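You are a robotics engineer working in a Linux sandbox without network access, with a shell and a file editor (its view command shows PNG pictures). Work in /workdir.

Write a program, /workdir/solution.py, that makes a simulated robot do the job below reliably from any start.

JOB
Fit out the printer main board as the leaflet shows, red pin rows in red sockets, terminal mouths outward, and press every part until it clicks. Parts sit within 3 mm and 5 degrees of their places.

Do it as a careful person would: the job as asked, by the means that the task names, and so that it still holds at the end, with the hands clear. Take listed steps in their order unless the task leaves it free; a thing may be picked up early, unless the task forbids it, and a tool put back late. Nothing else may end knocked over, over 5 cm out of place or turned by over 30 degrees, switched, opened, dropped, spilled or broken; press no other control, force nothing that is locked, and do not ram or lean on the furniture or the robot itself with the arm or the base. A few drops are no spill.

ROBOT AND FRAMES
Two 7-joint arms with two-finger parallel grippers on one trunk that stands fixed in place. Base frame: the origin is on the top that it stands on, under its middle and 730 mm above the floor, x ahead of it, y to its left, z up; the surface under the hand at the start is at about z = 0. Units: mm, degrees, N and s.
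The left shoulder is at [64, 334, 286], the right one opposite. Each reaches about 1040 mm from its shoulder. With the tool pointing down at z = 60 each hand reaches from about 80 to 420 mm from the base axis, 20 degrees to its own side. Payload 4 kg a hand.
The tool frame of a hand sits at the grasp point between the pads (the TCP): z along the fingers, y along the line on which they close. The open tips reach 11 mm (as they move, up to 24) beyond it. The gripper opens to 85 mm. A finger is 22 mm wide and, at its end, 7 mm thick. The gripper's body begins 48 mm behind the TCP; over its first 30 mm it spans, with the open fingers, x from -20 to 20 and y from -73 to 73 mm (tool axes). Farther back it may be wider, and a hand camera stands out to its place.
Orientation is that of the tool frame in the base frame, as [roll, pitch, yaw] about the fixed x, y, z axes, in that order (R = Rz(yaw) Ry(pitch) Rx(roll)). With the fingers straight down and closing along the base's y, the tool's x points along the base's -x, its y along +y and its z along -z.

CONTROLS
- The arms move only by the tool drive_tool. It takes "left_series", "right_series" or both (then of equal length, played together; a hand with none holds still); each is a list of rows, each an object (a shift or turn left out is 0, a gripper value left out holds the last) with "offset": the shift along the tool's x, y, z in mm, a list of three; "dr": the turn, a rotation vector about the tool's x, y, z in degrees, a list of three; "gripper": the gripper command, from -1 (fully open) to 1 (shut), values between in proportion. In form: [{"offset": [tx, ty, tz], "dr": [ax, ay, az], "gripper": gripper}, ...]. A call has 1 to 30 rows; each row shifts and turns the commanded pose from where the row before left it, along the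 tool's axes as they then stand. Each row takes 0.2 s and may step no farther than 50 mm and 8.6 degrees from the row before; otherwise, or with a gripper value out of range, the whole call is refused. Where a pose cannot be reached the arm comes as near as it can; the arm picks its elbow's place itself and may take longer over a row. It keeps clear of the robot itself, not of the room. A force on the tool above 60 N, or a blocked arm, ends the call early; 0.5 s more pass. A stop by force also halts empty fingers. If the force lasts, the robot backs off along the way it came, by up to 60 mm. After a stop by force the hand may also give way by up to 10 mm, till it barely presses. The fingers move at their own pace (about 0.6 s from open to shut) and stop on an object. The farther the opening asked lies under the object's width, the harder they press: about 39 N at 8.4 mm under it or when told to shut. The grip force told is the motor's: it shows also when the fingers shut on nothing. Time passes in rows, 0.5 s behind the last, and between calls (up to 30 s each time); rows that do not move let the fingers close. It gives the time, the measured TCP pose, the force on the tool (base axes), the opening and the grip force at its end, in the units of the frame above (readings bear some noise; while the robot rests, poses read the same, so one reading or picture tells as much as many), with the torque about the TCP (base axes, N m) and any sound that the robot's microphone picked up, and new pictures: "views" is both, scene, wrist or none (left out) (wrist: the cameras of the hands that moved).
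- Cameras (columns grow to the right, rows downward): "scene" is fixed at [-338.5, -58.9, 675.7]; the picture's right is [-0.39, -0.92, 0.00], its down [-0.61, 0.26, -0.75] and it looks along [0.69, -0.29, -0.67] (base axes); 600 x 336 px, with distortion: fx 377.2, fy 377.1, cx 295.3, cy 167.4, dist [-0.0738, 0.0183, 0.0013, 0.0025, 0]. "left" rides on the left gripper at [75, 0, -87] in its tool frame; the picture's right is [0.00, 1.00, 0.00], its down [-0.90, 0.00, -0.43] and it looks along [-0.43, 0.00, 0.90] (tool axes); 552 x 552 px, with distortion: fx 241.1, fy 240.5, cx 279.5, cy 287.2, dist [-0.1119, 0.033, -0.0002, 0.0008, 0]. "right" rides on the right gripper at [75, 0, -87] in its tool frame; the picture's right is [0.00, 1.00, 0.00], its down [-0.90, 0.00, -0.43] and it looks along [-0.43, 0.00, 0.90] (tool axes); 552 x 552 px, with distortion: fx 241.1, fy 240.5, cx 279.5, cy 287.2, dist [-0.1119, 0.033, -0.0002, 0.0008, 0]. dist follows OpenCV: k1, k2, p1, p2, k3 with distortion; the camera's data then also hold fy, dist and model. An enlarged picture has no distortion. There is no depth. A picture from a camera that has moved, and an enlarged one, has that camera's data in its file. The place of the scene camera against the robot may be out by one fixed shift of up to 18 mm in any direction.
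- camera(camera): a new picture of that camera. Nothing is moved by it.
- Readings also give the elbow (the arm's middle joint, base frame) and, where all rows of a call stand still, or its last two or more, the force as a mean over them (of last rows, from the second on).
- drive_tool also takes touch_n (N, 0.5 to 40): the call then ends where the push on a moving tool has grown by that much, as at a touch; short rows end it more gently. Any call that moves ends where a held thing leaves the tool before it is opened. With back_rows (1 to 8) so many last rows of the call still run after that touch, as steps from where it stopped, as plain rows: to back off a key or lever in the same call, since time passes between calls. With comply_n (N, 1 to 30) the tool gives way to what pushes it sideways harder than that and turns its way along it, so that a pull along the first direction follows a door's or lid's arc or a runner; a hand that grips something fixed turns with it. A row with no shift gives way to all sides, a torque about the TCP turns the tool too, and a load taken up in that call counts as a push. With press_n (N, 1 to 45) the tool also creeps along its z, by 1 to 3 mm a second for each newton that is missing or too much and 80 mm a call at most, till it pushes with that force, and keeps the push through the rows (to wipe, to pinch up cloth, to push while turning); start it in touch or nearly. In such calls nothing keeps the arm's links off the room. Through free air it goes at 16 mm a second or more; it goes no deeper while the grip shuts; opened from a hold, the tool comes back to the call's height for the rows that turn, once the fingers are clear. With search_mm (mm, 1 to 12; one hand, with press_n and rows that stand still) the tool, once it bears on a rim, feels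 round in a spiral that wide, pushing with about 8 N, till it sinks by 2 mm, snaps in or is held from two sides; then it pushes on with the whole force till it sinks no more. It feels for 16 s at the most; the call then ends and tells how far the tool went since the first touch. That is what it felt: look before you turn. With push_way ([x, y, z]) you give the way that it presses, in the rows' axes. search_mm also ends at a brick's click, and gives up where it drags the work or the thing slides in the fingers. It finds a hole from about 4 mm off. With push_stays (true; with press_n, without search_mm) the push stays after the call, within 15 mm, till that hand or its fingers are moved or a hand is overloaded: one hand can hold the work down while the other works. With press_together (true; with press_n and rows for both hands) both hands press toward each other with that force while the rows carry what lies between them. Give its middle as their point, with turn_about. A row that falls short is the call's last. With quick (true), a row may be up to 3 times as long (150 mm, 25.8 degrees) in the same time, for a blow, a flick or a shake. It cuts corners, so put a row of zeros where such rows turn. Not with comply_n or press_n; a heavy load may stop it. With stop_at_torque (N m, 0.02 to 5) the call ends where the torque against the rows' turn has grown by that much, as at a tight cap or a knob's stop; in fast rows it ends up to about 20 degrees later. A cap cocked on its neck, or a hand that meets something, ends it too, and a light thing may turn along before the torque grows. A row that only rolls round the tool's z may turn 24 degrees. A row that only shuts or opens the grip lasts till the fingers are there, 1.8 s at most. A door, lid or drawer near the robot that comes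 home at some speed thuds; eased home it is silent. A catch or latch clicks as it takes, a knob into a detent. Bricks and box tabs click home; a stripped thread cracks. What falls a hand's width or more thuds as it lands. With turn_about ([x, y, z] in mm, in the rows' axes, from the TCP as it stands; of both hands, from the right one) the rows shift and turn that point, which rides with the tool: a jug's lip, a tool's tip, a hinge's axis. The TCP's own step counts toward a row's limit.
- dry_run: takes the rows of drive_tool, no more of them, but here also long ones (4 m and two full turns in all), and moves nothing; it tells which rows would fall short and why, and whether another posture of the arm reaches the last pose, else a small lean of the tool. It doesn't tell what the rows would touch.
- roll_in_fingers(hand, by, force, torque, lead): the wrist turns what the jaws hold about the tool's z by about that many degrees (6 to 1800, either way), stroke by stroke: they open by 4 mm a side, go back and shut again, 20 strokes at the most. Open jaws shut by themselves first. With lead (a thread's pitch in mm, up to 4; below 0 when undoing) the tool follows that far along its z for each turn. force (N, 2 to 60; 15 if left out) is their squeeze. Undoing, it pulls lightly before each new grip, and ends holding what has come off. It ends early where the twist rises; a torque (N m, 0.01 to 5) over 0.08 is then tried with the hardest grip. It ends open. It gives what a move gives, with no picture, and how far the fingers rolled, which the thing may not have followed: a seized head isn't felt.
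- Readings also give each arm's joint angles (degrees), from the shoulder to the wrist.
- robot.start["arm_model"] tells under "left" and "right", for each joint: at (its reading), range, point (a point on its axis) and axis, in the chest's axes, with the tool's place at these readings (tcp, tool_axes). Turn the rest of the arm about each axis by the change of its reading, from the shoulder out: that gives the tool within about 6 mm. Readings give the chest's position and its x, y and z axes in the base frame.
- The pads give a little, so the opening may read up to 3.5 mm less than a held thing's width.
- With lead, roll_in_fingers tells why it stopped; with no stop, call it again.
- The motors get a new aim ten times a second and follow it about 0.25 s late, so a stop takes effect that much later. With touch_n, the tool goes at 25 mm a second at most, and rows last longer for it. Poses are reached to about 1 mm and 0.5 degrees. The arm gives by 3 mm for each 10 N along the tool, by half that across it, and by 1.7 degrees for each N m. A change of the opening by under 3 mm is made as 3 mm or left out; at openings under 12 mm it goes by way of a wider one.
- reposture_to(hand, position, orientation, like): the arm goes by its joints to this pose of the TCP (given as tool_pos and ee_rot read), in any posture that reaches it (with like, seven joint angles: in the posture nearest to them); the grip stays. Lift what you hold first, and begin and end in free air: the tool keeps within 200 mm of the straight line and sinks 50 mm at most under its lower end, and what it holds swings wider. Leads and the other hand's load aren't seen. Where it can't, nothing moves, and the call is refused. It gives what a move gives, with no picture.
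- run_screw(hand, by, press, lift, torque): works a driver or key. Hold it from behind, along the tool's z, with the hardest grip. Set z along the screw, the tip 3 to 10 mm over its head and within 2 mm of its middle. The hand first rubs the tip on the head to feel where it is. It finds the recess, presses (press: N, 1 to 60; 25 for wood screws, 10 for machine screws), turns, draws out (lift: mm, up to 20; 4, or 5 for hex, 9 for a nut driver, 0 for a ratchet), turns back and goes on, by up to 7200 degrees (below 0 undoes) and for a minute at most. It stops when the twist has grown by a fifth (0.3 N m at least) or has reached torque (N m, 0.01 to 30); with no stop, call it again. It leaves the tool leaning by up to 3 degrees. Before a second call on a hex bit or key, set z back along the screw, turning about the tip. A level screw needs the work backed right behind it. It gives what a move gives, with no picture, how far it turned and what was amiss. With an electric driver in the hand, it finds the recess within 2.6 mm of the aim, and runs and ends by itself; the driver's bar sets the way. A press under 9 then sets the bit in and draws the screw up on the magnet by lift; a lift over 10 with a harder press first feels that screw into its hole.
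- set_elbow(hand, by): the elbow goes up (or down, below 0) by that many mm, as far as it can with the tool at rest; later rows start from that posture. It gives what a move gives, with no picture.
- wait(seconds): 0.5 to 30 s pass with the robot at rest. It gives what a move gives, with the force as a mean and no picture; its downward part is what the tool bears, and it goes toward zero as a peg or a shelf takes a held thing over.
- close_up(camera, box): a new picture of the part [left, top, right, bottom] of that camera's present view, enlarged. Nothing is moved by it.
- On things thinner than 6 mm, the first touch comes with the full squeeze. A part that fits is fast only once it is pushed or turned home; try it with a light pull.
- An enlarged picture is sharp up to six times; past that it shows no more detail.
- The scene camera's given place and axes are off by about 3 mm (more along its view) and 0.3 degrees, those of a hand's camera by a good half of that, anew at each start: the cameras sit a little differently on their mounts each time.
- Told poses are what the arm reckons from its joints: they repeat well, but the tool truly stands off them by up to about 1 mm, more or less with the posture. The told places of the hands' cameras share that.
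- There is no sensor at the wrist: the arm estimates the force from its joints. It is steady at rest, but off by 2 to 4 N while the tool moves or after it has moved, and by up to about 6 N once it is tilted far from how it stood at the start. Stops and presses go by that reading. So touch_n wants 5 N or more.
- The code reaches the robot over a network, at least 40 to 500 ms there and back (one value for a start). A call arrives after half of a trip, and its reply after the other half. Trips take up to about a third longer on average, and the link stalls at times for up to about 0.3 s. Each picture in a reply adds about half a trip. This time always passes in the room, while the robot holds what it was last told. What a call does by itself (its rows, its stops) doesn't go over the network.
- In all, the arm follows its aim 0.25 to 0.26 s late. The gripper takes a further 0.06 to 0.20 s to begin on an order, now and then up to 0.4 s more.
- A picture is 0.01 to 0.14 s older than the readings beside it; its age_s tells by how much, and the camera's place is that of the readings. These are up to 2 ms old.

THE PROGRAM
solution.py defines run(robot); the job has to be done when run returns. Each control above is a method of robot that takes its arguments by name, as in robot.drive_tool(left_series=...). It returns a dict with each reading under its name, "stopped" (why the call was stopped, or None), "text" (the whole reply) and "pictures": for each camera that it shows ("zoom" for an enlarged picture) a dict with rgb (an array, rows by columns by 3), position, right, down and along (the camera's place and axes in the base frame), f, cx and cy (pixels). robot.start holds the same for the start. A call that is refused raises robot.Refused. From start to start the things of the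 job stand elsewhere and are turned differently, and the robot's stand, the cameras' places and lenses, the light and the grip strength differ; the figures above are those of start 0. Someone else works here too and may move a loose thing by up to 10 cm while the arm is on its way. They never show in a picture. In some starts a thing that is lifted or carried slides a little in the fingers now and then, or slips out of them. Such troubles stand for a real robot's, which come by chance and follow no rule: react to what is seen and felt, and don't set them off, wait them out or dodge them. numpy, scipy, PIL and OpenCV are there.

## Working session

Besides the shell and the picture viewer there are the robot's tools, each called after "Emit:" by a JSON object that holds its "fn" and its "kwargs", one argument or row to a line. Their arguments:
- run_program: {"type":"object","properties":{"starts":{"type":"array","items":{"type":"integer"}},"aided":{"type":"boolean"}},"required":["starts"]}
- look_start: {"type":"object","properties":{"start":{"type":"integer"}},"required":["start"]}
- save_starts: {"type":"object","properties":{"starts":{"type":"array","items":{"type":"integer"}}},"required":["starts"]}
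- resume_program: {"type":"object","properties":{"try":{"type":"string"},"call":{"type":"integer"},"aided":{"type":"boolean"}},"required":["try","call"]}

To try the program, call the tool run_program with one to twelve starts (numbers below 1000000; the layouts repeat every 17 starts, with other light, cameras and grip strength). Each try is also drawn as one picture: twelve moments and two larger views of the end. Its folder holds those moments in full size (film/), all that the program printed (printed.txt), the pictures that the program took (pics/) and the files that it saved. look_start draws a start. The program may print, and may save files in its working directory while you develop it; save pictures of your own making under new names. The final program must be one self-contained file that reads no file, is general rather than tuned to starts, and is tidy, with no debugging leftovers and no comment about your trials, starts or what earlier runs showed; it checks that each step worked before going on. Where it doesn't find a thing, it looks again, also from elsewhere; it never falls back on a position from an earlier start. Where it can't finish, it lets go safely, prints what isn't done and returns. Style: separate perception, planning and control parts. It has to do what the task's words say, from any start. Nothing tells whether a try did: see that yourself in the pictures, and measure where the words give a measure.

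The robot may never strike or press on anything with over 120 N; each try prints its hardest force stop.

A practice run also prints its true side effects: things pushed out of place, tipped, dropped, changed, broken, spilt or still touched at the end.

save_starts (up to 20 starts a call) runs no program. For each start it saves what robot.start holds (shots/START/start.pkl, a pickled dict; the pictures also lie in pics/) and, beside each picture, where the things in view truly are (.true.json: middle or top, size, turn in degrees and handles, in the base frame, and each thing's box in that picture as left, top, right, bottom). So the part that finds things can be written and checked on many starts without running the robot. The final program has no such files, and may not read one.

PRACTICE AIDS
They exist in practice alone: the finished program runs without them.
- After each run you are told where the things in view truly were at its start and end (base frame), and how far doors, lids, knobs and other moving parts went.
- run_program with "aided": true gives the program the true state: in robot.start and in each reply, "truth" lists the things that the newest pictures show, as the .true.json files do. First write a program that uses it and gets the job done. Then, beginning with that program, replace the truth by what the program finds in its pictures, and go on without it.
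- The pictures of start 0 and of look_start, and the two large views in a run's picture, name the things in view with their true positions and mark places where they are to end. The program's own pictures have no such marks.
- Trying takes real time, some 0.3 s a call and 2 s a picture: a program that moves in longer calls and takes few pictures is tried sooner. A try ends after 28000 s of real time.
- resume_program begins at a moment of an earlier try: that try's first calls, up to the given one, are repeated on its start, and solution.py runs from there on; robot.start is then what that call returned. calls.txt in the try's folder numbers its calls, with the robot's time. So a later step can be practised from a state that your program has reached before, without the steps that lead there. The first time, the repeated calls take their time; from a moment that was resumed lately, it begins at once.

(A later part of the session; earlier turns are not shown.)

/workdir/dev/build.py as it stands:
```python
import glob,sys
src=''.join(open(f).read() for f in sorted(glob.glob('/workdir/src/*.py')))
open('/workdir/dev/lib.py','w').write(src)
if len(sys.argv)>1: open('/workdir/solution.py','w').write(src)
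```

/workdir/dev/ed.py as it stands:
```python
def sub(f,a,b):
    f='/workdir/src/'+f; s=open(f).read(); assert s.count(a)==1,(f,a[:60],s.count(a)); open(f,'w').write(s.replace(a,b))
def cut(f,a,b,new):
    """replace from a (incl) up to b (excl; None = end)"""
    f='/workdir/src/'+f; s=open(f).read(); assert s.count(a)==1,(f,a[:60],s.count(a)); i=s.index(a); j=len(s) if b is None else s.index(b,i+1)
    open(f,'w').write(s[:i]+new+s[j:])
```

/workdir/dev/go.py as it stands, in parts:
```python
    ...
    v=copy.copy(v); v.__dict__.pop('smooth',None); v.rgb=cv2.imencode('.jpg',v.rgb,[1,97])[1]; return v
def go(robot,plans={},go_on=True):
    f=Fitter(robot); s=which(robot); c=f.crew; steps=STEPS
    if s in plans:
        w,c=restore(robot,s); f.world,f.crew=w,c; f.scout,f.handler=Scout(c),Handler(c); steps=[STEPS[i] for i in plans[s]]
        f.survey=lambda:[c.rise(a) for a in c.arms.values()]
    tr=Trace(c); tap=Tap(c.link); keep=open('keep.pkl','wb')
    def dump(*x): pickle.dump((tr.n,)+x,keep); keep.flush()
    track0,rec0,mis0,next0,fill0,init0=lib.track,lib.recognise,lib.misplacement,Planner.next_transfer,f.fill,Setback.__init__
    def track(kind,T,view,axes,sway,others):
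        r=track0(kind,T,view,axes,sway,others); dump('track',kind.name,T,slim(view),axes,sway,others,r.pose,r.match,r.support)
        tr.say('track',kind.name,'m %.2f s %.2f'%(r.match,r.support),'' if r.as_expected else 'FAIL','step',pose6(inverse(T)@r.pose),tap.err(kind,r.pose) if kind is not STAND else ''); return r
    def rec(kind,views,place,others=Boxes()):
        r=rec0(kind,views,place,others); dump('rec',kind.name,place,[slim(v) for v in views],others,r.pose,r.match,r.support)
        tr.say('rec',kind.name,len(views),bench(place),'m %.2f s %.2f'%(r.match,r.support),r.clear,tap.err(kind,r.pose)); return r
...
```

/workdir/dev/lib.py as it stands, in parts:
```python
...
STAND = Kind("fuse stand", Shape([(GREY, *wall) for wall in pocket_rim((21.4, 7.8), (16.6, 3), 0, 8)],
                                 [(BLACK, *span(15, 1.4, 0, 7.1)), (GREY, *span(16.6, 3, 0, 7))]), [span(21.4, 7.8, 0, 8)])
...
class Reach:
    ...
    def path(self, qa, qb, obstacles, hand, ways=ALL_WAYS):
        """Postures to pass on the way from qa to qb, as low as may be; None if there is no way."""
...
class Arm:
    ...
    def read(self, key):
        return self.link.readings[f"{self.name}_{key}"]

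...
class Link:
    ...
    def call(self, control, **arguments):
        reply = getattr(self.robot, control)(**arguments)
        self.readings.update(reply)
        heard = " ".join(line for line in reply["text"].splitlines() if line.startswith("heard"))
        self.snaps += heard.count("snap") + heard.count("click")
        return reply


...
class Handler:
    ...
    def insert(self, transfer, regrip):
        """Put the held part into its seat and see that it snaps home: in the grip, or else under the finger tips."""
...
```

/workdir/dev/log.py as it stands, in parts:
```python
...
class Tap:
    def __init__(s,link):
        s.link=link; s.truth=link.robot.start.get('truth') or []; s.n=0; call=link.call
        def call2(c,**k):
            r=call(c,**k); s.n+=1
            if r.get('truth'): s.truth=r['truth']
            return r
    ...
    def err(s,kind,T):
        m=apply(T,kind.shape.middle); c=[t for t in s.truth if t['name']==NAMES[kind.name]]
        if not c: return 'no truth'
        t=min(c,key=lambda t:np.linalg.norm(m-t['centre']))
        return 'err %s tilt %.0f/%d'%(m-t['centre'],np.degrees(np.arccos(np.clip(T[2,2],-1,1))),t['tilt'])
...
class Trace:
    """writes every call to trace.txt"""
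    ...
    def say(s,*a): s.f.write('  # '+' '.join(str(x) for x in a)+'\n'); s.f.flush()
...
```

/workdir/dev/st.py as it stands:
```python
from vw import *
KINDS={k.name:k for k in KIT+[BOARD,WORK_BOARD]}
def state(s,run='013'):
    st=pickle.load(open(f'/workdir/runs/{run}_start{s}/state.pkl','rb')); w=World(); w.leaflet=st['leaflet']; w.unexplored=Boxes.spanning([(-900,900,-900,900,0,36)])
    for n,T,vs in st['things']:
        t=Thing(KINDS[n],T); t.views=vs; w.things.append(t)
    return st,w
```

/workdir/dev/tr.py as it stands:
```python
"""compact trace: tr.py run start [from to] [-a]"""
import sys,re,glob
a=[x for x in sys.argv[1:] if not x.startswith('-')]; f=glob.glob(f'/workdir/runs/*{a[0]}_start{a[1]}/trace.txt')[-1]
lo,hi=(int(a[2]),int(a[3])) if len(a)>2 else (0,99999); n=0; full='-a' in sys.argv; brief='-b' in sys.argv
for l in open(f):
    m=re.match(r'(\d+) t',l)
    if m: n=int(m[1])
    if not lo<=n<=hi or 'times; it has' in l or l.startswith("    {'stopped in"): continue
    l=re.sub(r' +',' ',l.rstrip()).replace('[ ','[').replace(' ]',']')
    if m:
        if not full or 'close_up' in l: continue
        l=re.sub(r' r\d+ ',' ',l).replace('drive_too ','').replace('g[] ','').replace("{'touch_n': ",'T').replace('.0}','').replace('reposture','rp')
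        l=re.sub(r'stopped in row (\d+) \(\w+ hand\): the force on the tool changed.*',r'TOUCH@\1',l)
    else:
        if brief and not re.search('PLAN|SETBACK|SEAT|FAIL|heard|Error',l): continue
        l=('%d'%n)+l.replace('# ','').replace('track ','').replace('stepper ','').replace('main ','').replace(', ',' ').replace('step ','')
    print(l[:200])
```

```bash
cd /workdir; python3 - <<'E'
import sys; sys.path.insert(0,'dev')
from ed import *
import re
s=open('dev/log.py').read()
s=s.replace("""        def call2(c,**k):
            r=call(c,**k); s.n+=1
            h=k.get""","""        s.limit=1e9
        def call2(c,**k):
            if time.time()-s.t0>s.limit: s.limit=1e9; raise TimeoutError('real time limit')
            try: r=call(c,**k)
            except link.robot.Refused as e:
                s.say('REFUSED',c,k.get('hand'),np.round(k.get('like',[])),str(e)[:150]); raise
            s.n+=1
            h=k.get""")
open('dev/log.py','w').write(s)
s=open('dev/go.py').read()
s=s.replace("def go(robot,plans={},go_on=True):","def go(robot,plans={},go_on=True,limit=5400):")
s=s.replace("tr=Trace(c); tap","tr=Trace(c); tr.limit=limit; tap")
s=s.replace("tap.err(kind,r.pose) if kind is not STAND else ''); return r","(tap.err(kind,r.pose),'pre',tap.err(kind,T)[4:]) if kind is not STAND else ''); return r")
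s=s.replace("(tap.err(kind,r.pose),'pre',tap.err(kind,T)[4:]) if","tap.err(kind,r.pose)+' pre '+tap.err(kind,T)[4:] if")
open('dev/go.py','w').write(s)
E
python3 dev/build.py; cat > solution.py <<'E'
import sys; sys.path.insert(0,'/workdir/dev')
from go import go
def run(robot): go(robot, limit=4500)
E
pkill -f t_plan.py; tail -3 dev/pl_a.txt; df -h /workdir | tail -1; free -g
```

```text
5 transfers 25 time 27 worst 3
6 transfers 21 time 17 worst 2
7 transfers 22 time 21 worst 2
/dev/vda        252G  3.5G   78G   5% /
               total        used        free      shared  buff/cache   available
Mem:               3           0           3           0           0           3
Swap:              0           0           0
```

Emit:
{"fn": "run_program", "kwargs": {
  "starts": [0,1,3,4,5,6,13,16],
  "aided": true
}}

```text
start 0: the program ran to its end; ended at 1175 s after 483 calls; force stops 0; side effects: none; picture: runs/020_start0/film.png
truly, at the start (base frame, mm): printer main board middle [263.0, -249.0, 39.0], turned -45.0 degrees; stepper driver middle [228.0, -79.0, 19.0], turned -162.0 degrees; stepper driver middle [211.0, -18.0, 7.0], turned -24.0 degrees; stepper driver middle [209.0, -110.0, 23.0], turned -45.0 degrees; stepper driver middle [35.0, -202.0, 11.0], turned 105.0 degrees; stepper driver middle [169.0, 15.0, 11.0], turned 43.0 degrees; radio module middle [105.0, -28.0, 19.0], turned -9.0 degrees; board fuse middle [205.0, -341.0, 14.0], turned -173.0 degrees; board fuse middle [327.0, -176.0, 14.0], turned 143.0 degrees; terminal block middle [303.0, -386.0, 19.0], turned 43.0 degrees; terminal block middle [339.0, -335.0, 19.0], turned -79.0 degrees; fan bridge middle [81.0, -180.0, 26.0], turned -45.0 degrees;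 driver fan middle [227.0, -397.0, 15.0], turned -52.0 degrees; main board leaflet middle [470.0, -93.0, 133.0], turned -50.0 degrees; small work board middle [247.0, -247.0, 11.0], turned -45.0 degrees
truly, at the end (base frame, mm): printer main board middle [263.0, -253.0, 39.0], turned -45.0 degrees; stepper driver middle [280.0, -235.0, 36.0], turned -45.0 degrees; stepper driver middle [297.0, -252.0, 36.0], turned -44.0 degrees; stepper driver middle [246.0, -202.0, 36.0], turned -45.0 degrees; stepper driver middle [314.0, -269.0, 36.0], turned -45.0 degrees; stepper driver middle [263.0, -219.0, 36.0], turned -45.0 degrees; radio module middle [211.0, -238.0, 31.0], turned -45.0 degrees; board fuse middle [247.0, -263.0, 33.0], turned -45.0 degrees; board fuse middle [266.0, -282.0, 35.0], turned -45.0 degrees; terminal block middle [304.0, -387.0, 19.0], turned 44.0 degrees; terminal block middle [339.0, -336.0, 19.0], turned -79.0 degrees; fan bridge middle [81.0, -181.0, 26.0], turned -46.0 degrees; driver fan middle [204.0, -405.0, 7.0], turned -66.0 degrees; main board leaflet middle [470.0, -93.0, 133.0], turned -50.0 degrees
Setback: no free way for the right arm.
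Setback: the yellow fuse has slipped out of the fingers.
Setback: the yellow fuse is not where it was.
Setback: the main board is not where it was.
Setback: the main board does not show.
ve
    arm.swing(q)
    ~~~~~~~~~^^^
  File "/workdir/dev/lib.py", line 2127, in swing
    reply = self.link.call("reposture_to", hand=self.name, position=(T[:3, 3] - self.offset).tolist(),
                           orientation=orientation.tolist(), like=np.degrees(q).tolist())
  File "/workdir/dev/log.py", line 12, in call2
    r=call(c,**k); s.n+=1
  File "/workdir/dev/log.py", line 28, in call2
    if time.time()-s.t0>s.limit: s.limit=1e9; raise TimeoutError('real time limit')
                                              ^^^^^^^^^^^^^^^^^^^^^^^^^^^^^^^^^^^^^
TimeoutError: real time limit

Not fitted: yellow fuse, green terminal, orange terminal, fan bridge, fan.
layout 0 calls 481 t 1175 cpu 151 real 4546

start 1: the program ran to its end; ended at 1217 s after 512 calls; force stops 0; side effects: none; picture: runs/020_start1/film.png
truly, at the start (base frame, mm): printer main board middle [263.0, -249.0, 39.0], turned -45.0 degrees; stepper driver middle [160.0, -295.0, 19.0], turned -112.0 degrees; stepper driver middle [90.0, -81.0, 19.0], turned 109.0 degrees; stepper driver middle [183.0, -9.0, 11.0], turned 34.0 degrees; stepper driver middle [288.0, -144.0, 19.0], turned 103.0 degrees; stepper driver middle [234.0, -95.0, 19.0], turned -78.0 degrees; radio module middle [216.0, -134.0, 19.0], turned -135.0 degrees; board fuse middle [445.0, -253.0, 2.0], turned -31.0 degrees; board fuse middle [393.0, -329.0, 14.0], turned -134.0 degrees; terminal block middle [209.0, -350.0, 19.0], turned -18.0 degrees; terminal block middle [352.0, -223.0, 19.0], turned -87.0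 degrees; fan bridge middle [81.0, -180.0, 26.0], turned -45.0 degrees; driver fan middle [277.0, -406.0, 19.0], turned -94.0 degrees; main board leaflet middle [420.0, -48.0, 133.0], turned -50.0 degrees; small work board middle [248.0, -247.0, 11.0], turned -45.0 degrees
truly, at the end (base frame, mm): printer main board middle [262.0, -248.0, 39.0], turned -45.0 degrees; stepper driver middle [296.0, -248.0, 36.0], turned -45.0 degrees; stepper driver middle [313.0, -264.0, 36.0], turned -45.0 degrees; stepper driver middle [262.0, -214.0, 36.0], turned -45.0 degrees; stepper driver middle [245.0, -197.0, 36.0], turned -45.0 degrees; radio module middle [210.0, -233.0, 31.0], turned -45.0 degrees; board fuse middle [245.0, -258.0, 33.0], turned -45.0 degrees; board fuse middle [428.0, -330.0, 22.0], turned 135.0 degrees; terminal block middle [209.0, -350.0, 19.0], turned -18.0 degrees; terminal block middle [352.0, -223.0, 19.0], turned -87.0 degrees; fan bridge middle [81.0, -181.0, 26.0], turned -45.0 degrees; driver fan middle [277.0, -406.0, 19.0], turned -94.0 degrees; main board leaflet middle [420.0, -48.0, 133.0], turned -50.0 degrees
Setback: the stepper driver is not in the fingers as it should be.
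ed = self.drive(rows[first:first + 30], **options)
  File "/workdir/dev/lib.py", line 2075, in drive
    return self.link.call("drive_tool", **{f"{self.name}_series": rows}, **options)["stopped"]
           ~~~~~~~~~~~~~~^^^^^^^^^^^^^^^^^^^^^^^^^^^^^^^^^^^^^^^^^^^^^^^^^^^^^^^^^^
  File "/workdir/dev/log.py", line 12, in call2
    r=call(c,**k); s.n+=1
  File "/workdir/dev/log.py", line 28, in call2
    if time.time()-s.t0>s.limit: s.limit=1e9; raise TimeoutError('real time limit')
                                              ^^^^^^^^^^^^^^^^^^^^^^^^^^^^^^^^^^^^^
TimeoutError: real time limit

Not fitted: yellow fuse, green terminal, orange terminal, fan bridge, fan.
layout 1 calls 505 t 1217 cpu 165 real 4580

start 3: the program ran to its end; ended at 1256 s after 552 calls; force stops 0; side effects: none; picture: runs/020_start3/film.png
truly, at the start (base frame, mm): printer main board middle [263.0, -249.0, 39.0], turned -45.0 degrees; stepper driver middle [105.0, -8.0, 11.0], turned -99.0 degrees; stepper driver middle [226.0, -107.0, 19.0], turned 160.0 degrees; stepper driver middle [201.0, -36.0, 12.0], turned 55.0 degrees; stepper driver middle [127.0, -89.0, 19.0], turned 147.0 degrees; stepper driver middle [173.0, 8.0, 9.0], turned 20.0 degrees; radio module middle [162.0, -148.0, 19.0], turned -83.0 degrees; board fuse middle [320.0, -186.0, 14.0], turned -50.0 degrees; board fuse middle [232.0, -326.0, 14.0], turned -131.0 degrees; terminal block middle [326.0, -411.0, 19.0], turned 127.0 degrees; terminal block middle [157.0, -374.0, 7.0], turned 90.0 degrees; fan bridge middle [81.0, -180.0, 26.0], turned -45.0 degrees; driver fan middle [232.0, -447.0, 7.0], turned -70.0 degrees; main board leaflet middle [467.0, -137.0, 133.0], turned -42.0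 degrees; small work board middle [247.0, -247.0, 11.0], turned -45.0 degrees
truly, at the end (base frame, mm): printer main board middle [261.0, -245.0, 39.0], turned -45.0 degrees; stepper driver middle [312.0, -262.0, 36.0], turned -45.0 degrees; stepper driver middle [261.0, -211.0, 36.0], turned -45.0 degrees; stepper driver middle [278.0, -228.0, 36.0], turned -45.0 degrees; stepper driver middle [295.0, -245.0, 36.0], turned -45.0 degrees; board fuse middle [245.0, -255.0, 33.0], turned -45.0 degrees; board fuse middle [264.0, -274.0, 33.0], turned -45.0 degrees; terminal block middle [239.0, -279.0, 34.0], turned -45.0 degrees; terminal block middle [142.0, -114.0, 23.0], turned -100.0 degrees; fan bridge middle [81.0, -181.0, 26.0], turned -45.0 degrees; driver fan middle [232.0, -447.0, 7.0], turned -70.0 degrees
(place, radius), self.other(arm)
                  ~~~~~~~~^^^^^^^^^^^^^^^
  File "/workdir/dev/lib.py", line 2157, in look
    picture = self.link.call("close_up", camera=self.name, box=box)["pictures"]["zoom"]
              ~~~~~~~~~~~~~~^^^^^^^^^^^^^^^^^^^^^^^^^^^^^^^^^^^^^^^
  File "/workdir/dev/log.py", line 12, in call2
    r=call(c,**k); s.n+=1
  File "/workdir/dev/log.py", line 28, in call2
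    if time.time()-s.t0>s.limit: s.limit=1e9; raise TimeoutError('real time limit')
                                              ^^^^^^^^^^^^^^^^^^^^^^^^^^^^^^^^^^^^^
TimeoutError: real time limit

Not fitted: orange terminal, fan bridge, fan.
layout 3 calls 548 t 1256 cpu 165 real 4562

start 4: the program ran to its end; ended at 1273 s after 424 calls; force stops 0; side effects: none; picture: runs/020_start4/film.png
truly, at the start (base frame, mm): printer main board middle [256.0, -239.0, 39.0], turned -46.0 degrees; stepper driver middle [110.0, -28.0, 19.0], turned -165.0 degrees; stepper driver middle [167.0, -50.0, 19.0], turned 5.0 degrees; stepper driver middle [159.0, 48.0, 7.0], turned 102.0 degrees; stepper driver middle [15.0, -179.0, 11.0], turned 80.0 degrees; stepper driver middle [-17.0, -148.0, 12.0], turned -137.0 degrees; radio module middle [106.0, -96.0, 19.0], turned -117.0 degrees; board fuse middle [406.0, -305.0, 14.0], turned -63.0 degrees; board fuse middle [339.0, -319.0, 14.0], turned 60.0 degrees; terminal block middle [250.0, -350.0, 19.0], turned -146.0 degrees; terminal block middle [371.0, -248.0, 19.0], turned -117.0 degrees; fan bridge middle [76.0, -168.0, 26.0], turned -46.0 degrees; driver fan middle [260.0, -435.0, 15.0], turned -32.0 degrees; main board leaflet middle [437.0, -77.0, 133.0], turned -43.0 degrees
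truly, at the end (base frame, mm): printer main board middle [259.0, -243.0, 39.0], turned -46.0 degrees; stepper driver middle [276.0, -227.0, 36.0], turned -46.0 degrees; stepper driver middle [260.0, -209.0, 36.0], turned -47.0 degrees; stepper driver middle [159.0, 48.0, 7.0], turned 102.0 degrees; stepper driver middle [293.0, -244.0, 36.0], turned -47.0 degrees; stepper driver middle [243.0, -192.0, 36.0], turned -46.0 degrees; radio module middle [106.0, -96.0, 19.0], turned -117.0 degrees; board fuse middle [406.0, -305.0, 14.0], turned -63.0 degrees; board fuse middle [339.0, -319.0, 14.0], turned 60.0 degrees; terminal block middle [250.0, -350.0, 19.0], turned -146.0 degrees; terminal block middle [371.0, -248.0, 19.0], turned -117.0 degrees; fan bridge middle [76.0, -168.0, 26.0], turned -46.0 degrees; driver fan middle [260.0, -435.0, 15.0], turned -32.0 degrees; main board leaflet middle [437.0, -77.0, 133.0], turned -43.0 degrees
Setback: the stepper driver is not in the fingers as it should be.
Setback: the main board is not where it was.
Setback: the main board does not show.
(place, radius), self.other(arm)
                  ~~~~~~~~^^^^^^^^^^^^^^^
  File "/workdir/dev/lib.py", line 2157, in look
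    picture = self.link.call("close_up", camera=self.name, box=box)["pictures"]["zoom"]
              ~~~~~~~~~~~~~~^^^^^^^^^^^^^^^^^^^^^^^^^^^^^^^^^^^^^^^
  File "/workdir/dev/log.py", line 12, in call2
    r=call(c,**k); s.n+=1
  File "/workdir/dev/log.py", line 28, in call2
    if time.time()-s.t0>s.limit: s.limit=1e9; raise TimeoutError('real time limit')
                                              ^^^^^^^^^^^^^^^^^^^^^^^^^^^^^^^^^^^^^
TimeoutError: real time limit

Not fitted: stepper driver, stepper driver, radio module, red fuse, yellow fuse, green terminal, orange terminal, fan bridge, fan.
layout 4 calls 423 t 1272 cpu 263 real 4538

start 5: the program ran to its end; ended at 1285 s after 487 calls; force stops 0; side effects: none; picture: runs/020_start5/film.png
truly, at the start (base frame, mm): printer main board middle [263.0, -249.0, 39.0], turned -45.0 degrees; stepper driver middle [252.0, -122.0, 19.0], turned -102.0 degrees; stepper driver middle [83.0, -265.0, 9.0], turned 127.0 degrees; stepper driver middle [110.0, 19.0, 9.0], turned 167.0 degrees; stepper driver middle [83.0, -106.0, 19.0], turned 54.0 degrees; stepper driver middle [204.0, -82.0, 19.0], turned -23.0 degrees; radio module middle [180.0, -29.0, 12.0], turned 43.0 degrees; board fuse middle [270.0, -469.0, 2.0], turned -20.0 degrees; board fuse middle [321.0, -404.0, 14.0], turned 86.0 degrees; terminal block middle [428.0, -276.0, 19.0], turned -154.0 degrees; terminal block middle [384.0, -243.0, 19.0], turned -161.0 degrees; fan bridge middle [81.0, -180.0, 26.0], turned -45.0 degrees; driver fan middle [170.0, -369.0, 7.0], turned -87.0 degrees; main board leaflet middle [430.0, -72.0, 133.0], turned -42.0 degrees; small work board middle [248.0, -247.0, 11.0], turned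 -45.0 degrees
truly, at the end (base frame, mm): printer main board middle [266.0, -251.0, 39.0], turned -44.0 degrees; stepper driver middle [265.0, -217.0, 36.0], turned -44.0 degrees; stepper driver middle [317.0, -266.0, 36.0], turned -44.0 degrees; stepper driver middle [300.0, -250.0, 36.0], turned -44.0 degrees; stepper driver middle [283.0, -233.0, 36.0], turned -44.0 degrees; stepper driver middle [248.0, -200.0, 36.0], turned -44.0 degrees; radio module middle [214.0, -237.0, 31.0], turned -44.0 degrees; board fuse middle [249.0, -261.0, 33.0], turned -44.0 degrees; board fuse middle [321.0, -404.0, 14.0], turned 86.0 degrees; terminal block middle [428.0, -276.0, 19.0], turned -154.0 degrees; terminal block middle [384.0, -243.0, 19.0], turned -161.0 degrees; driver fan middle [170.0, -369.0, 7.0], turned -87.0 degrees; main board leaflet middle [430.0, -72.0, 133.0], turned -42.0 degrees
ed = self.drive(rows[first:first + 30], **options)
  File "/workdir/dev/lib.py", line 2075, in drive
    return self.link.call("drive_tool", **{f"{self.name}_series": rows}, **options)["stopped"]
           ~~~~~~~~~~~~~~^^^^^^^^^^^^^^^^^^^^^^^^^^^^^^^^^^^^^^^^^^^^^^^^^^^^^^^^^^
  File "/workdir/dev/log.py", line 12, in call2
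    r=call(c,**k); s.n+=1
  File "/workdir/dev/log.py", line 28, in call2
    if time.time()-s.t0>s.limit: s.limit=1e9; raise TimeoutError('real time limit')
                                              ^^^^^^^^^^^^^^^^^^^^^^^^^^^^^^^^^^^^^
TimeoutError: real time limit

Not fitted: red fuse, yellow fuse, green terminal, orange terminal, fan bridge, fan.
layout 5 calls 484 t 1285 cpu 174 real 4553

start 6: the program ran to its end; ended at 1255 s after 496 calls; force stops 0; side effects: none; picture: runs/020_start6/film.png
truly, at the start (base frame, mm): printer main board middle [263.0, -249.0, 39.0], turned -45.0 degrees; stepper driver middle [139.0, -290.0, 19.0], turned 81.0 degrees; stepper driver middle [176.0, -67.0, 19.0], turned -75.0 degrees; stepper driver middle [143.0, -147.0, 19.0], turned -57.0 degrees; stepper driver middle [276.0, -131.0, 19.0], turned 54.0 degrees; radio module middle [183.0, -120.0, 19.0], turned -59.0 degrees; board fuse middle [399.0, -353.0, 14.0], turned -160.0 degrees; board fuse middle [343.0, -171.0, 2.0], turned 116.0 degrees; terminal block middle [262.0, -426.0, 14.0], turned 100.0 degrees; terminal block middle [230.0, -356.0, 19.0], turned -29.0 degrees; fan bridge middle [81.0, -180.0, 26.0], turned -45.0 degrees; driver fan middle [357.0, -326.0, 19.0], turned 63.0 degrees; main board leaflet middle [445.0, -79.0, 133.0], turned -49.0 degrees; small work board middle [247.0, -247.0, 11.0], turned -45.0 degrees
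truly, at the end (base frame, mm): printer main board middle [266.0, -250.0, 39.0], turned -45.0 degrees; stepper driver middle [266.0, -216.0, 36.0], turned -45.0 degrees; stepper driver middle [249.0, -199.0, 36.0], turned -45.0 degrees; stepper driver middle [300.0, -250.0, 36.0], turned -45.0 degrees; stepper driver middle [283.0, -233.0, 36.0], turned -45.0 degrees; stepper driver middle [317.0, -267.0, 36.0], turned -45.0 degrees; radio module middle [214.0, -235.0, 31.0], turned -45.0 degrees; board fuse middle [249.0, -259.0, 33.0], turned -45.0 degrees; board fuse middle [305.0, -359.0, 14.0], turned 142.0 degrees; terminal block middle [261.0, -428.0, 14.0], turned 95.0 degrees; terminal block middle [230.0, -356.0, 19.0], turned -29.0 degrees; fan bridge middle [82.0, -181.0, 26.0], turned -45.0 degrees; driver fan middle [357.0, -326.0, 19.0], turned 63.0 degrees; main board leaflet middle [445.0, -79.0, 133.0], turned -49.0 degrees
Setback: the yellow fuse has slipped out of the fingers.
Setback: the right arm did not get to where it should.
Setback: the fingers did not close on the yellow fuse.
(place, radius), self.other(arm)
                  ~~~~~~~~^^^^^^^^^^^^^^^
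  File "/workdir/dev/lib.py", line 2157, in look
    picture = self.link.call("close_up", camera=self.name, box=box)["pictures"]["zoom"]
              ~~~~~~~~~~~~~~^^^^^^^^^^^^^^^^^^^^^^^^^^^^^^^^^^^^^^^
  File "/workdir/dev/log.py", line 12, in call2
    r=call(c,**k); s.n+=1
  File "/workdir/dev/log.py", line 28, in call2
    if time.time()-s.t0>s.limit: s.limit=1e9; raise TimeoutError('real time limit')
                                              ^^^^^^^^^^^^^^^^^^^^^^^^^^^^^^^^^^^^^
TimeoutError: real time limit

Not fitted: yellow fuse, green terminal, orange terminal, fan bridge, fan.
layout 6 calls 491 t 1254 cpu 158 real 4542

start 13: the program ran to its end; ended at 1286 s after 545 calls; force stops 0; side effects: none; picture: runs/020_start13/film.png
truly, at the start (base frame, mm): printer main board middle [234.0, -451.0, 33.0], turned -41.0 degrees; stepper driver middle [165.0, 12.0, 11.0], turned 44.0 degrees; stepper driver middle [303.0, -151.0, 19.0], turned 64.0 degrees; stepper driver middle [178.0, -263.0, 19.0], turned -67.0 degrees; stepper driver middle [60.0, -223.0, 11.0], turned 98.0 degrees; radio module middle [215.0, -92.0, 19.0], turned -78.0 degrees; board fuse middle [250.0, -308.0, 14.0], turned -102.0 degrees; board fuse middle [320.0, -243.0, 14.0], turned -39.0 degrees; terminal block middle [368.0, -256.0, 19.0], turned 2.0 degrees; terminal block middle [165.0, -344.0, 7.0], turned -177.0 degrees; fan bridge middle [85.0, -176.0, 26.0], turned -45.0 degrees; driver fan middle [293.0, -370.0, 19.0], turned -145.0 degrees; main board leaflet middle [422.0, -82.0, 133.0], turned -46.0 degrees; small work board middle [251.0, -244.0, 11.0], turned -45.0 degrees
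truly, at the end (base frame, mm): printer main board middle [235.0, -450.0, 33.0], turned -42.0 degrees; stepper driver middle [215.0, -400.0, 33.0], turned -42.0 degrees; stepper driver middle [251.0, -432.0, 33.0], turned -42.0 degrees; stepper driver middle [233.0, -416.0, 33.0], turned -41.0 degrees; stepper driver middle [287.0, -464.0, 33.0], turned -42.0 degrees; stepper driver middle [269.0, -448.0, 33.0], turned -42.0 degrees; radio module middle [183.0, -438.0, 23.0], turned -42.0 degrees; board fuse middle [219.0, -461.0, 26.0], turned -42.0 degrees; board fuse middle [232.0, -500.0, 22.0], turned -137.0 degrees; terminal block middle [367.0, -257.0, 19.0], turned 2.0 degrees; terminal block middle [165.0, -344.0, 7.0], turned -177.0 degrees; fan bridge middle [84.0, -177.0, 26.0], turned -45.0 degrees; driver fan middle [293.0, -370.0, 19.0], turned -145.0 degrees; main board leaflet middle [422.0, -82.0, 133.0], turned -46.0 degrees
Setback: the stepper driver is not where it was.
ut
    arm.swing(q)
    ~~~~~~~~~^^^
  File "/workdir/dev/lib.py", line 2127, in swing
    reply = self.link.call("reposture_to", hand=self.name, position=(T[:3, 3] - self.offset).tolist(),
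                           orientation=orientation.tolist(), like=np.degrees(q).tolist())
  File "/workdir/dev/log.py", line 12, in call2
    r=call(c,**k); s.n+=1
  File "/workdir/dev/log.py", line 28, in call2
    if time.time()-s.t0>s.limit: s.limit=1e9; raise TimeoutError('real time limit')
                                              ^^^^^^^^^^^^^^^^^^^^^^^^^^^^^^^^^^^^^
TimeoutError: real time limit

Not fitted: yellow fuse, green terminal, orange terminal, fan bridge, fan.
layout 13 calls 542 t 1286 cpu 165 real 4575

start 16: the program ran to its end; ended at 1214 s after 514 calls; force stops 0; side effects: none; picture: runs/020_start16/film.png
truly, at the start (base frame, mm): printer main board middle [203.0, -421.0, 33.0], turned 134.0 degrees; stepper driver middle [178.0, -31.0, 19.0], turned -152.0 degrees; stepper driver middle [105.0, -57.0, 19.0], turned -8.0 degrees; stepper driver middle [142.0, -74.0, 19.0], turned -147.0 degrees; stepper driver middle [252.0, -126.0, 19.0], turned -34.0 degrees; stepper driver middle [139.0, 45.0, 9.0], turned 112.0 degrees; radio module middle [207.0, -177.0, 19.0], turned -122.0 degrees; board fuse middle [372.0, -324.0, 14.0], turned -54.0 degrees; board fuse middle [334.0, -239.0, 14.0], turned 125.0 degrees; terminal block middle [228.0, -281.0, 19.0], turned 39.0 degrees; terminal block middle [469.0, -299.0, 12.0], turned 32.0 degrees; fan bridge middle [81.0, -180.0, 26.0], turned -45.0 degrees; driver fan middle [302.0, -366.0, 19.0], turned -107.0 degrees; main board leaflet middle [443.0, -95.0, 133.0], turned -45.0 degrees
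truly, at the end (base frame, mm): printer main board middle [203.0, -421.0, 33.0], turned 135.0 degrees; stepper driver middle [169.0, -420.0, 27.0], turned 135.0 degrees; stepper driver middle [220.0, -471.0, 27.0], turned 135.0 degrees; stepper driver middle [152.0, -403.0, 27.0], turned 135.0 degrees; stepper driver middle [203.0, -454.0, 27.0], turned 135.0 degrees; stepper driver middle [186.0, -437.0, 27.0], turned 136.0 degrees; radio module middle [255.0, -435.0, 29.0], turned 135.0 degrees; board fuse middle [220.0, -411.0, 30.0], turned 135.0 degrees; board fuse middle [419.0, -340.0, 14.0], turned 138.0 degrees; terminal block middle [228.0, -281.0, 19.0], turned 39.0 degrees; terminal block middle [469.0, -299.0, 12.0], turned 32.0 degrees; fan bridge middle [81.0, -181.0, 26.0], turned -45.0 degrees; driver fan middle [302.0, -366.0, 19.0], turned -107.0 degrees; main board leaflet middle [443.0, -95.0, 133.0], turned -45.0 degrees
Setback: the red fuse is not home in its seat.
Setback: the yellow fuse did not stay in its seat.
ed = self.drive(rows[first:first + 30], **options)
  File "/workdir/dev/lib.py", line 2075, in drive
    return self.link.call("drive_tool", **{f"{self.name}_series": rows}, **options)["stopped"]
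           ~~~~~~~~~~~~~~^^^^^^^^^^^^^^^^^^^^^^^^^^^^^^^^^^^^^^^^^^^^^^^^^^^^^^^^^^
  File "/workdir/dev/log.py", line 12, in call2
    r=call(c,**k); s.n+=1
  File "/workdir/dev/log.py", line 28, in call2
    if time.time()-s.t0>s.limit: s.limit=1e9; raise TimeoutError('real time limit')
                                              ^^^^^^^^^^^^^^^^^^^^^^^^^^^^^^^^^^^^^
TimeoutError: real time limit

Not fitted: yellow fuse, green terminal, orange terminal, fan bridge, fan.
layout 16 calls 509 t 1214 cpu 166 real 4565
```

```bash
cd /workdir; tail -3 dev/mon.txt; sort -k2 -n dev/mon.txt | tail -1; cat > dev/tt.py <<'E'
"""time by call type"""
import sys,re,glob,collections
for s in sys.argv[2:]:
    f=glob.glob(f'/workdir/runs/*{sys.argv[1]}_start{s}/trace.txt')[-1]; t0=r0=0; D=collections.defaultdict(lambda:[0,0,0]); first=None
    for l in open(f):
        if 'PLAN' in l and first is None: first=(t0,r0)
        m=re.match(r'(\d+) t([\d.]+) r(\d+) (\S+)',l)
        if not m: continue
        t,r=float(m[2]),float(m[3]); k=m[4]
        if k=='drive_too': k='touch' if 'touch_n' in l else 'grip' if 'g[]' not in l else 'drive'
        D[k][0]+=1; D[k][1]+=t-t0; D[k][2]+=r-r0; t0,r0=t,r
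    print(s,'survey',first,{k:(v[0],round(v[1]),round(v[2])) for k,v in D.items()})
E
python3 dev/tt.py 020 0 1 3 4 5 6 13 16; python3 dev/tr.py 020 3 60 110 -a
```

```text
13:09:03 790 15 0.12
13:10:03 413 7 0.11
13:11:03 398 1 0.14
13:08:03 1761 33 0.18
0 survey (270.6, 710.0) {'drive': (74, 114, 666), 'reposture': (182, 807, 2596), 'close_up': (99, 0, 200), 'grip': (46, 74, 306), 'touch': (80, 180, 778)}
1 survey (334.5, 875.0) {'drive': (73, 106, 500), 'reposture': (184, 838, 2760), 'close_up': (99, 0, 171), 'grip': (49, 69, 289), 'touch': (100, 204, 860)}
3 survey (319.3, 821.0) {'drive': (83, 119, 533), 'reposture': (195, 829, 2609), 'close_up': (102, 0, 157), 'grip': (60, 83, 322), 'touch': (108, 226, 941)}
4 survey (583.8, 1756.0) {'drive': (42, 76, 378), 'reposture': (190, 964, 3022), 'close_up': (95, 0, 215), 'grip': (31, 72, 291), 'touch': (65, 160, 632)}
5 survey (407.4, 1002.0) {'drive': (67, 118, 572), 'reposture': (176, 844, 2461), 'close_up': (94, 0, 221), 'grip': (51, 81, 327), 'touch': (96, 242, 972)}
6 survey (348.7, 887.0) {'drive': (80, 138, 685), 'reposture': (172, 803, 2375), 'close_up': (96, 0, 248), 'grip': (54, 82, 329), 'touch': (89, 231, 905)}
13 survey (303.4, 790.0) {'drive': (72, 107, 520), 'reposture': (211, 890, 2707), 'close_up': (101, 0, 169), 'grip': (55, 77, 315), 'touch': (103, 213, 864)}
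16 survey (322.9, 865.0) {'drive': (65, 94, 502), 'reposture': (192, 847, 2697), 'close_up': (103, 0, 165), 'grip': (51, 68, 299), 'touch': (98, 205, 902)}
61 t200.8 rp r -> p[103.5 -171.9 132.7] F[0.8 0.6 1.] gap 85.1
62 t202.6 rp r -> p[157.2 -157.2 113.2] F[3. -0.5 1.3] gap 85.1
63 rec driver 2 [218. 3. 16.] m 0.35 s 0.10 True err [32.16 -66.58 -15.35] tilt 74/104
63 rec radio module 2 [218. 3. 16.] m 0.81 s 0.61 True err [0.43 -0.19 0.15] tilt 0/0
64 t209.2 rp r -> p[164.6 -99.5 119.1] F[2.2 -1.5 1.7] gap 85.1
65 t210.1 rp r -> p[170.1 -61.8 119.8] F[2. -0.1 1.8] gap 85.1
66 t211.2 rp r -> p[175. -23.6 119.4] F[2.1 -1.3 2.] gap 85.1
67 t212.1 rp r -> p[176.9 -5.1 113.8] F[2.6 -2.2 1.7] gap 85.1
69 t215.2 rp r -> p[177.2 -4.3 179.7] F[1.2 0.1 2.6] gap 85.1
70 t217.7 rp r -> p[97.3 23.2 180.2] F[2.4 -0.3 2.3] gap 85.1
71 t219.1 rp r -> p[167.1 -46.6 121.7] F[3.6 0.4 2.8] gap 85.1
72 t223.1 rp r -> p[170. 2.1 113.5] F[0.9 -1.5 1.6] gap 85.1
73 rec driver 2 [124. 122. 16.] m 0.74 s 0.71 True err [0.63 -0.82 1.06] tilt 107/107
74 t228.9 rp r -> p[108.6 -173.1 155.8] F[0.9 0.9 3.] gap 85.1
76 t234.8 rp r -> p[18. -156.4 125.] F[1.5 -0.8 2.] gap 85.1
77 t239.0 rp r -> p[-26.7 -148. 109.9] F[3.3 -1.9 2.2] gap 85.1
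78 t241.0 rp r -> p[-71.7 -139.9 93.9] F[2.5 0.6 1.] gap 85.1
79 rec fan bridge 2 [185. -71. 16.] m 0.91 s 0.81 True err [0.75 -0.94 0.11] tilt 1/0
80 t244.1 rp r -> p[23.5 -188.8 119.9] F[2.9 -0.2 0.] gap 85.1
81 t248.9 rp r -> p[214. -286.1 119.8] F[1.6 0.2 -0.4] gap 85.1
82 t250.3 rp r -> p[309.3 -335.1 89.5] F[2.6 -1.2 2.5] gap 85.1
84 t253.7 rp r -> p[200. -524. 89.7] F[1.2 1.7 1.9] gap 85.1
85 rec orange terminal 2 [379. -152. 16.] m 0.98 s 0.70 True err [0.78 -0.85 -0.68] tilt 90/90
86 t263.8 rp r -> p[223.9 -322.6 112.9] F[1.8 -1. 2.] gap 85.1
88 t266.4 rp r -> p[224.8 -327.7 113.4] F[0.1 0.8 4.1] gap 85.1
89 rec yellow fuse 2 [392. -67. 16.] m 0.97 s 0.80 True err [0.86 -0.74 0.71] tilt 87/87
90 t270.1 rp r -> p[321.1 -413.9 113.2] F[1.6 -1.4 1.4] gap 85.1
92 t273.2 rp r -> p[320.6 -405.6 113.5] F[-1.1 -0.5 2.] gap 85.1
93 rec green terminal 2 [520. -60. 16.] m 0.98 s 0.88 True err [0.24 -0.03 -0.38] tilt 90/90
94 t276.9 rp r -> p[227.6 -440. 113.6] F[1.5 -0.4 2.5] gap 85.1
96 t279.4 rp r -> p[226.5 -445. 113.8] F[1.1 -1.8 1.5] gap 85.1
97 rec fan 2 [478. -150. 16.] m 0.97 s 0.93 True err [0.48 -0.73 0.27] tilt 0/0
98 t284.1 rp r -> p[313. -187. 113.4] F[2.2 -1.1 0.4] gap 85.1
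100 t292.8 rp r -> p[341.1 -165.8 119.5] F[2. -0.5 1.1] gap 85.1
101 t293.9 rp r -> p[340.6 -165.8 87.8] F[2.2 0.8 2.9] gap 85.1
102 rec red fuse 2 [359. 91. 16.] m 0.97 s 0.75 True err [0.86 -0.99 0.31] tilt 89/87
102 rec driver 2 [359. 91. 16.] m 0.25 s 0.15 True err [86.9 -84.38 -11.31] tilt 163/104
103 t303.9 rp r -> p[232.6 -86.3 120.] F[1.9 -0.1 2.3] gap 85.1
104 t306.8 rp r -> p[125.7 -7.8 67.5] F[2.3 0.4 1.5] gap 85.1
106 t315.2 rp r -> p[193.7 -62.5 90.7] F[0.3 1.2 1.6] gap 85.1
107 t319.3 rp r -> p[135.3 -10.3 70.3] F[0.5 -1.8 0.6] gap 85.1
108 rec driver 2 [76. 73. 16.] m 0.78 s 0.72 True err [0.27 -0.76 1.28] tilt 179/180
108 PLAN driver driver t45 l w13 s15 30>-15 board c4.7 [168. 117. 13.] 1s
109 t323.1 l 1 rows [0 0 0] g[0.38] -> p[249.4 150.5 349.4] F[1.6 0.3 -0.4] gap 26.9
110 t331.6 rp r -> p[198. -334.2 204.5] F[2.8 0.5 2.6] gap 85.1
```

```bash
cd /workdir; for s in 0 6 16; do echo == $s; python3 dev/tr.py 020 $s -b | grep -v "SEAT" | cut -c1-150; done
```

```text
== 0
97 PLAN driver driver t0 l w13 s0 -0>-0 board c2.4 [224. 70. 23.] 1s
118 {'heard': 'snap'}
122 PLAN driver driver t0 l w13 s0 -0>-0 board c3.0 [108. 131. 11.] 0s
139 {'heard': 'snap'}
143 PLAN driver driver t104 l w20 s60 -44>54 [219 79] c13.9 [216. 106. 19.] 5s
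163 PLAN driver driver t0 l w13 s0 -0>-0 board c2.7 [219. 79. 23.] 0s
181 {'heard': 'snap'}
185 PLAN driver driver t104 l w20 s98 7>7 [229 74] c23.1 [161. 137. 7.] 2s
199 PLAN driver driver t104 r w13 s45 59>-45 [160 20] c12.8 [221. 79. 19.] 3s
203 SETBACK no free way for the right arm
203 PLAN driver driver t104 l w20 s75 -29>63 [239 42] c15.9 [221. 79. 19.] 1s
220 PLAN driver driver t0 l w13 s0 -0>-0 board c2.5 [238. 42. 23.] 0s
239 {'heard': 'snap'}
243 PLAN driver driver t180 l w15 s142 -38>35 [226 69] c26.3 [166. -118. 11.] 8s
270 PLAN driver driver t107 l w15 s68 -39>62 [200 21] c13.8 [219. 60. 21.] 1s
289 PLAN driver driver t0 l w13 s0 0>-0 board c2.8 [199. 21. 23.] 0s
309 {'heard': 'snap'}
313 PLAN radio module radio module t0 l w34 s8 -8>-8 board c4.2 [93. 56. 19.] 1s
332 {'heard': 'snap'}
336 PLAN red fuse red fuse t87 l w19 s38 49>-37 board c13.4 [386. -96. 14.] 2s
354 {'heard': 'snap'}
358 PLAN yellow fuse yellow fuse t87 l w19 s82 4>-2 [228 76] c29.8 [355. 108. 14.] 1s
373 PLAN yellow fuse yellow fuse t87 r w19 s38 -50>38 stand c23.0 [219. 80. 14.] 4s
396 PLAN yellow fuse yellow fuse t1 l w5 s8 8>8 board c3.7 [534. 71. 24.] 1s
425 SETBACK the yellow fuse has slipped out of the fingers
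429 SETBACK the yellow fuse has slipped out of the fingers
435 PLAN yellow fuse yellow fuse t19 l w5 s8 -26>-7 board c4.0 [389. -9. 37.] 0s
439 yellow fuse m 0.34 s 0.48 FAIL [-0.29 -0.52 0.77] [-1.5 -0.3 0.3] err [0.66 -0.41 3.67] tilt 19/6 pre [1.27 -0.62 3.06] tilt 19/6
439 SETBACK the yellow fuse is not where it was
445 PLAN yellow fuse yellow fuse t6 l w5 s0 6>0 board c3.0 [386. -10. 34.] 0s
453 board m 0.56 s 0.05 FAIL [2.17 0.31 0.4] [-1.6 -2.2 -0.4] err [-2.59 59.96 -30.34] tilt 3/14 pre [-4.13 60.01 -30.71] tilt 0/14
453 SETBACK the board is not where it was
460 SETBACK the board is not where it was
467 SETBACK the board does not show
478 if time.time()-s.t0>s.limit: s.limit=1e9; raise TimeoutError('real time limit')
478TimeoutError: real time limit
== 6
102 PLAN driver driver t57 l w13 s0 57>-0 board c5.0 [81. 91. 14.] 1s
125 {'heard': 'snap'}
129 PLAN driver driver t104 l w20 s53 52>-41 [121 17] c15.0 [304. -108. 19.] 3s
146 PLAN driver driver t0 l w13 s0 -0>-0 board c2.4 [123. 16. 23.] 0s
163 {'heard': 'snap'}
167 PLAN driver driver t104 l w20 s68 -37>56 [120 59] c15.2 [205. -4. 19.] 1s
183 PLAN driver driver t0 l w13 s0 -0>0 board c2.9 [121. 59. 23.] 0s
202 {'heard': 'snap'}
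206 PLAN driver driver t104 l w20 s105 1>1 [131 30] c22.9 [172. 76. 19.] 2s
221 PLAN driver driver t104 l w20 s60 -44>54 [139 38] c13.5 [139. 38. 19.] 1s
238 PLAN driver driver t0 l w13 s0 -0>0 board c2.6 [139. 39. 23.] 0s
256 {'heard': 'snap'}
260 PLAN driver driver t104 l w20 s105 1>1 [131 30] c23.1 [288. 101. 19.] 1s
274 PLAN driver driver t104 l w20 s60 -44>54 [139 38] c13.5 [139. 38. 19.] 1s
291 PLAN driver driver t0 l w13 s0 -0>-0 board c2.7 [141. 39. 23.] 0s
309 {'heard': 'snap'}
313 PLAN radio module radio module t0 l w34 s8 8>7 board c3.8 [214. 44. 19.] 1s
331 {'heard': 'snap'}
335 PLAN red fuse red fuse t87 r w19 s82 4>-2 [574 29] c21.1 [532. 32. 14.] 2s
354 PLAN red fuse red fuse t87 r w19 s30 57>-30 board c11.7 [578. 20. 14.] 0s
372 {'heard': 'snap'}
376 PLAN yellow fuse yellow fuse t87 r w19 s82 4>-2 [572 27] c30.8 [363. 121. 2.] 2s
393 PLAN yellow fuse yellow fuse t87 r w19 s23 64>-23 stand c18.7 [579. 20. 14.] 0s
410 PLAN yellow fuse yellow fuse t0 l w5 s8 -7>-8 board c3.8 [534. 68. 23.] 0s
440 SETBACK the yellow fuse has slipped out of the fingers
444 SETBACK the yellow fuse has slipped out of the fingers
450 PLAN yellow fuse yellow fuse t96 r w19 s90 21>3 [572 27] c33.3 [391. -17. 33.] 1s
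465 SETBACK the right arm did not get to where it should
468 SETBACK the right arm did not get to where it should
475 PLAN yellow fuse yellow fuse t87 l ROUGH tl-0 w20 s87 0>0 [227 15] c37.7 [467. -31. 14.] 1s
485 SETBACK the fingers did not close on the yellow fuse
486 SETBACK the fingers did not close on the yellow fuse
487 if time.time()-s.t0>s.limit: s.limit=1e9; raise TimeoutError('real time limit')
487TimeoutError: real time limit
== 16
105 PLAN driver driver t104 l w20 s60 -44>54 [561 2] c15.9 [115. 34. 19.] 3s
126 PLAN driver driver t0 r w13 s8 -7>-10 board c4.1 [560. 2. 23.] 1s
144 {'heard': 'snap'}
148 PLAN driver driver t104 l w20 s75 -29>63 [320 80] c16.4 [268. 89. 19.] 2s
166 PLAN driver driver t0 r w13 s15 -15>-17 board c4.8 [320. 80. 23.] 1s
183 {'heard': 'snap'}
187 PLAN driver driver t107 l w15 s128 20>20 [228 91] c25.5 [67. 131. 9.] 2s
208 PLAN driver driver t107 l w15 s68 -40>62 [321 81] c16.2 [222. 83. 22.] 2s
226 PLAN driver driver t0 r w13 s23 23>24 board c6.0 [321. 81. 23.] 1s
244 {'heard': 'snap'}
248 PLAN driver driver t104 l w20 s105 1>1 [230 90] c26.3 [149. 104. 19.] 1s
266 PLAN driver driver t104 l w20 s68 -37>62 [321 81] c17.4 [222. 82. 19.] 1s
285 PLAN driver driver t0 r w13 s23 22>24 board c6.2 [321. 81. 23.] 1s
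304 {'heard': 'snap'}
308 PLAN driver driver t104 l w20 s120 16>16 [207 72] c28.1 [153. 49. 19.] 1s
327 PLAN driver driver t104 l w20 s68 -37>62 [341 42] c19.6 [202. 62. 19.] 2s
346 PLAN driver driver t0 r w13 s30 -30>-31 board c7.7 [341. 41. 23.] 1s
363 {'heard': 'snap'}
367 PLAN radio module radio module t0 r w34 s15 -15>-17 board c5.5 [272. 21. 19.] 1s
383 {'heard': 'snap'}
387 PLAN red fuse red fuse t87 r w19 s90 3>3 [575 9] c29.7 [494. 34. 14.] 2s
403 PLAN red fuse red fuse t87 r w19 s23 64>-23 stand c18.8 [581. 2. 14.] 1s
420 PLAN red fuse red fuse t1 r w5 s15 -15>-17 board c5.3 [535. 72. 21.] 2s
436 {'heard': 'snap'}
440 SETBACK the red fuse is not home in its seat
440 SETBACK the red fuse is not home in its seat
446 PLAN yellow fuse yellow fuse t87 l w19 s82 4>-2 [430 18] c29.6 [406. 67. 14.] 1s
464 PLAN yellow fuse yellow fuse t87 r w19 s30 57>-30 stand c19.9 [422. 23. 14.] 0s
488 yellow fuse m 0.15 s 0.02 FAIL [0.29 -0.08 0.46] [0.0 -0.7 -0.2] err [15.85 14.09 14.7] tilt 0/87 pre [15.93 13.9 14.24] tilt 0/87
488 SETBACK the yellow fuse did not stay in its seat
488 SETBACK the yellow fuse did not stay in its seat
494 PLAN yellow fuse yellow fuse t87 r w19 s30 57>-30 stand c24.3 [536. 56. 14.] 1s
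502 if time.time()-s.t0>s.limit: s.limit=1e9; raise TimeoutError('real time limit')
502TimeoutError: real time limit
```

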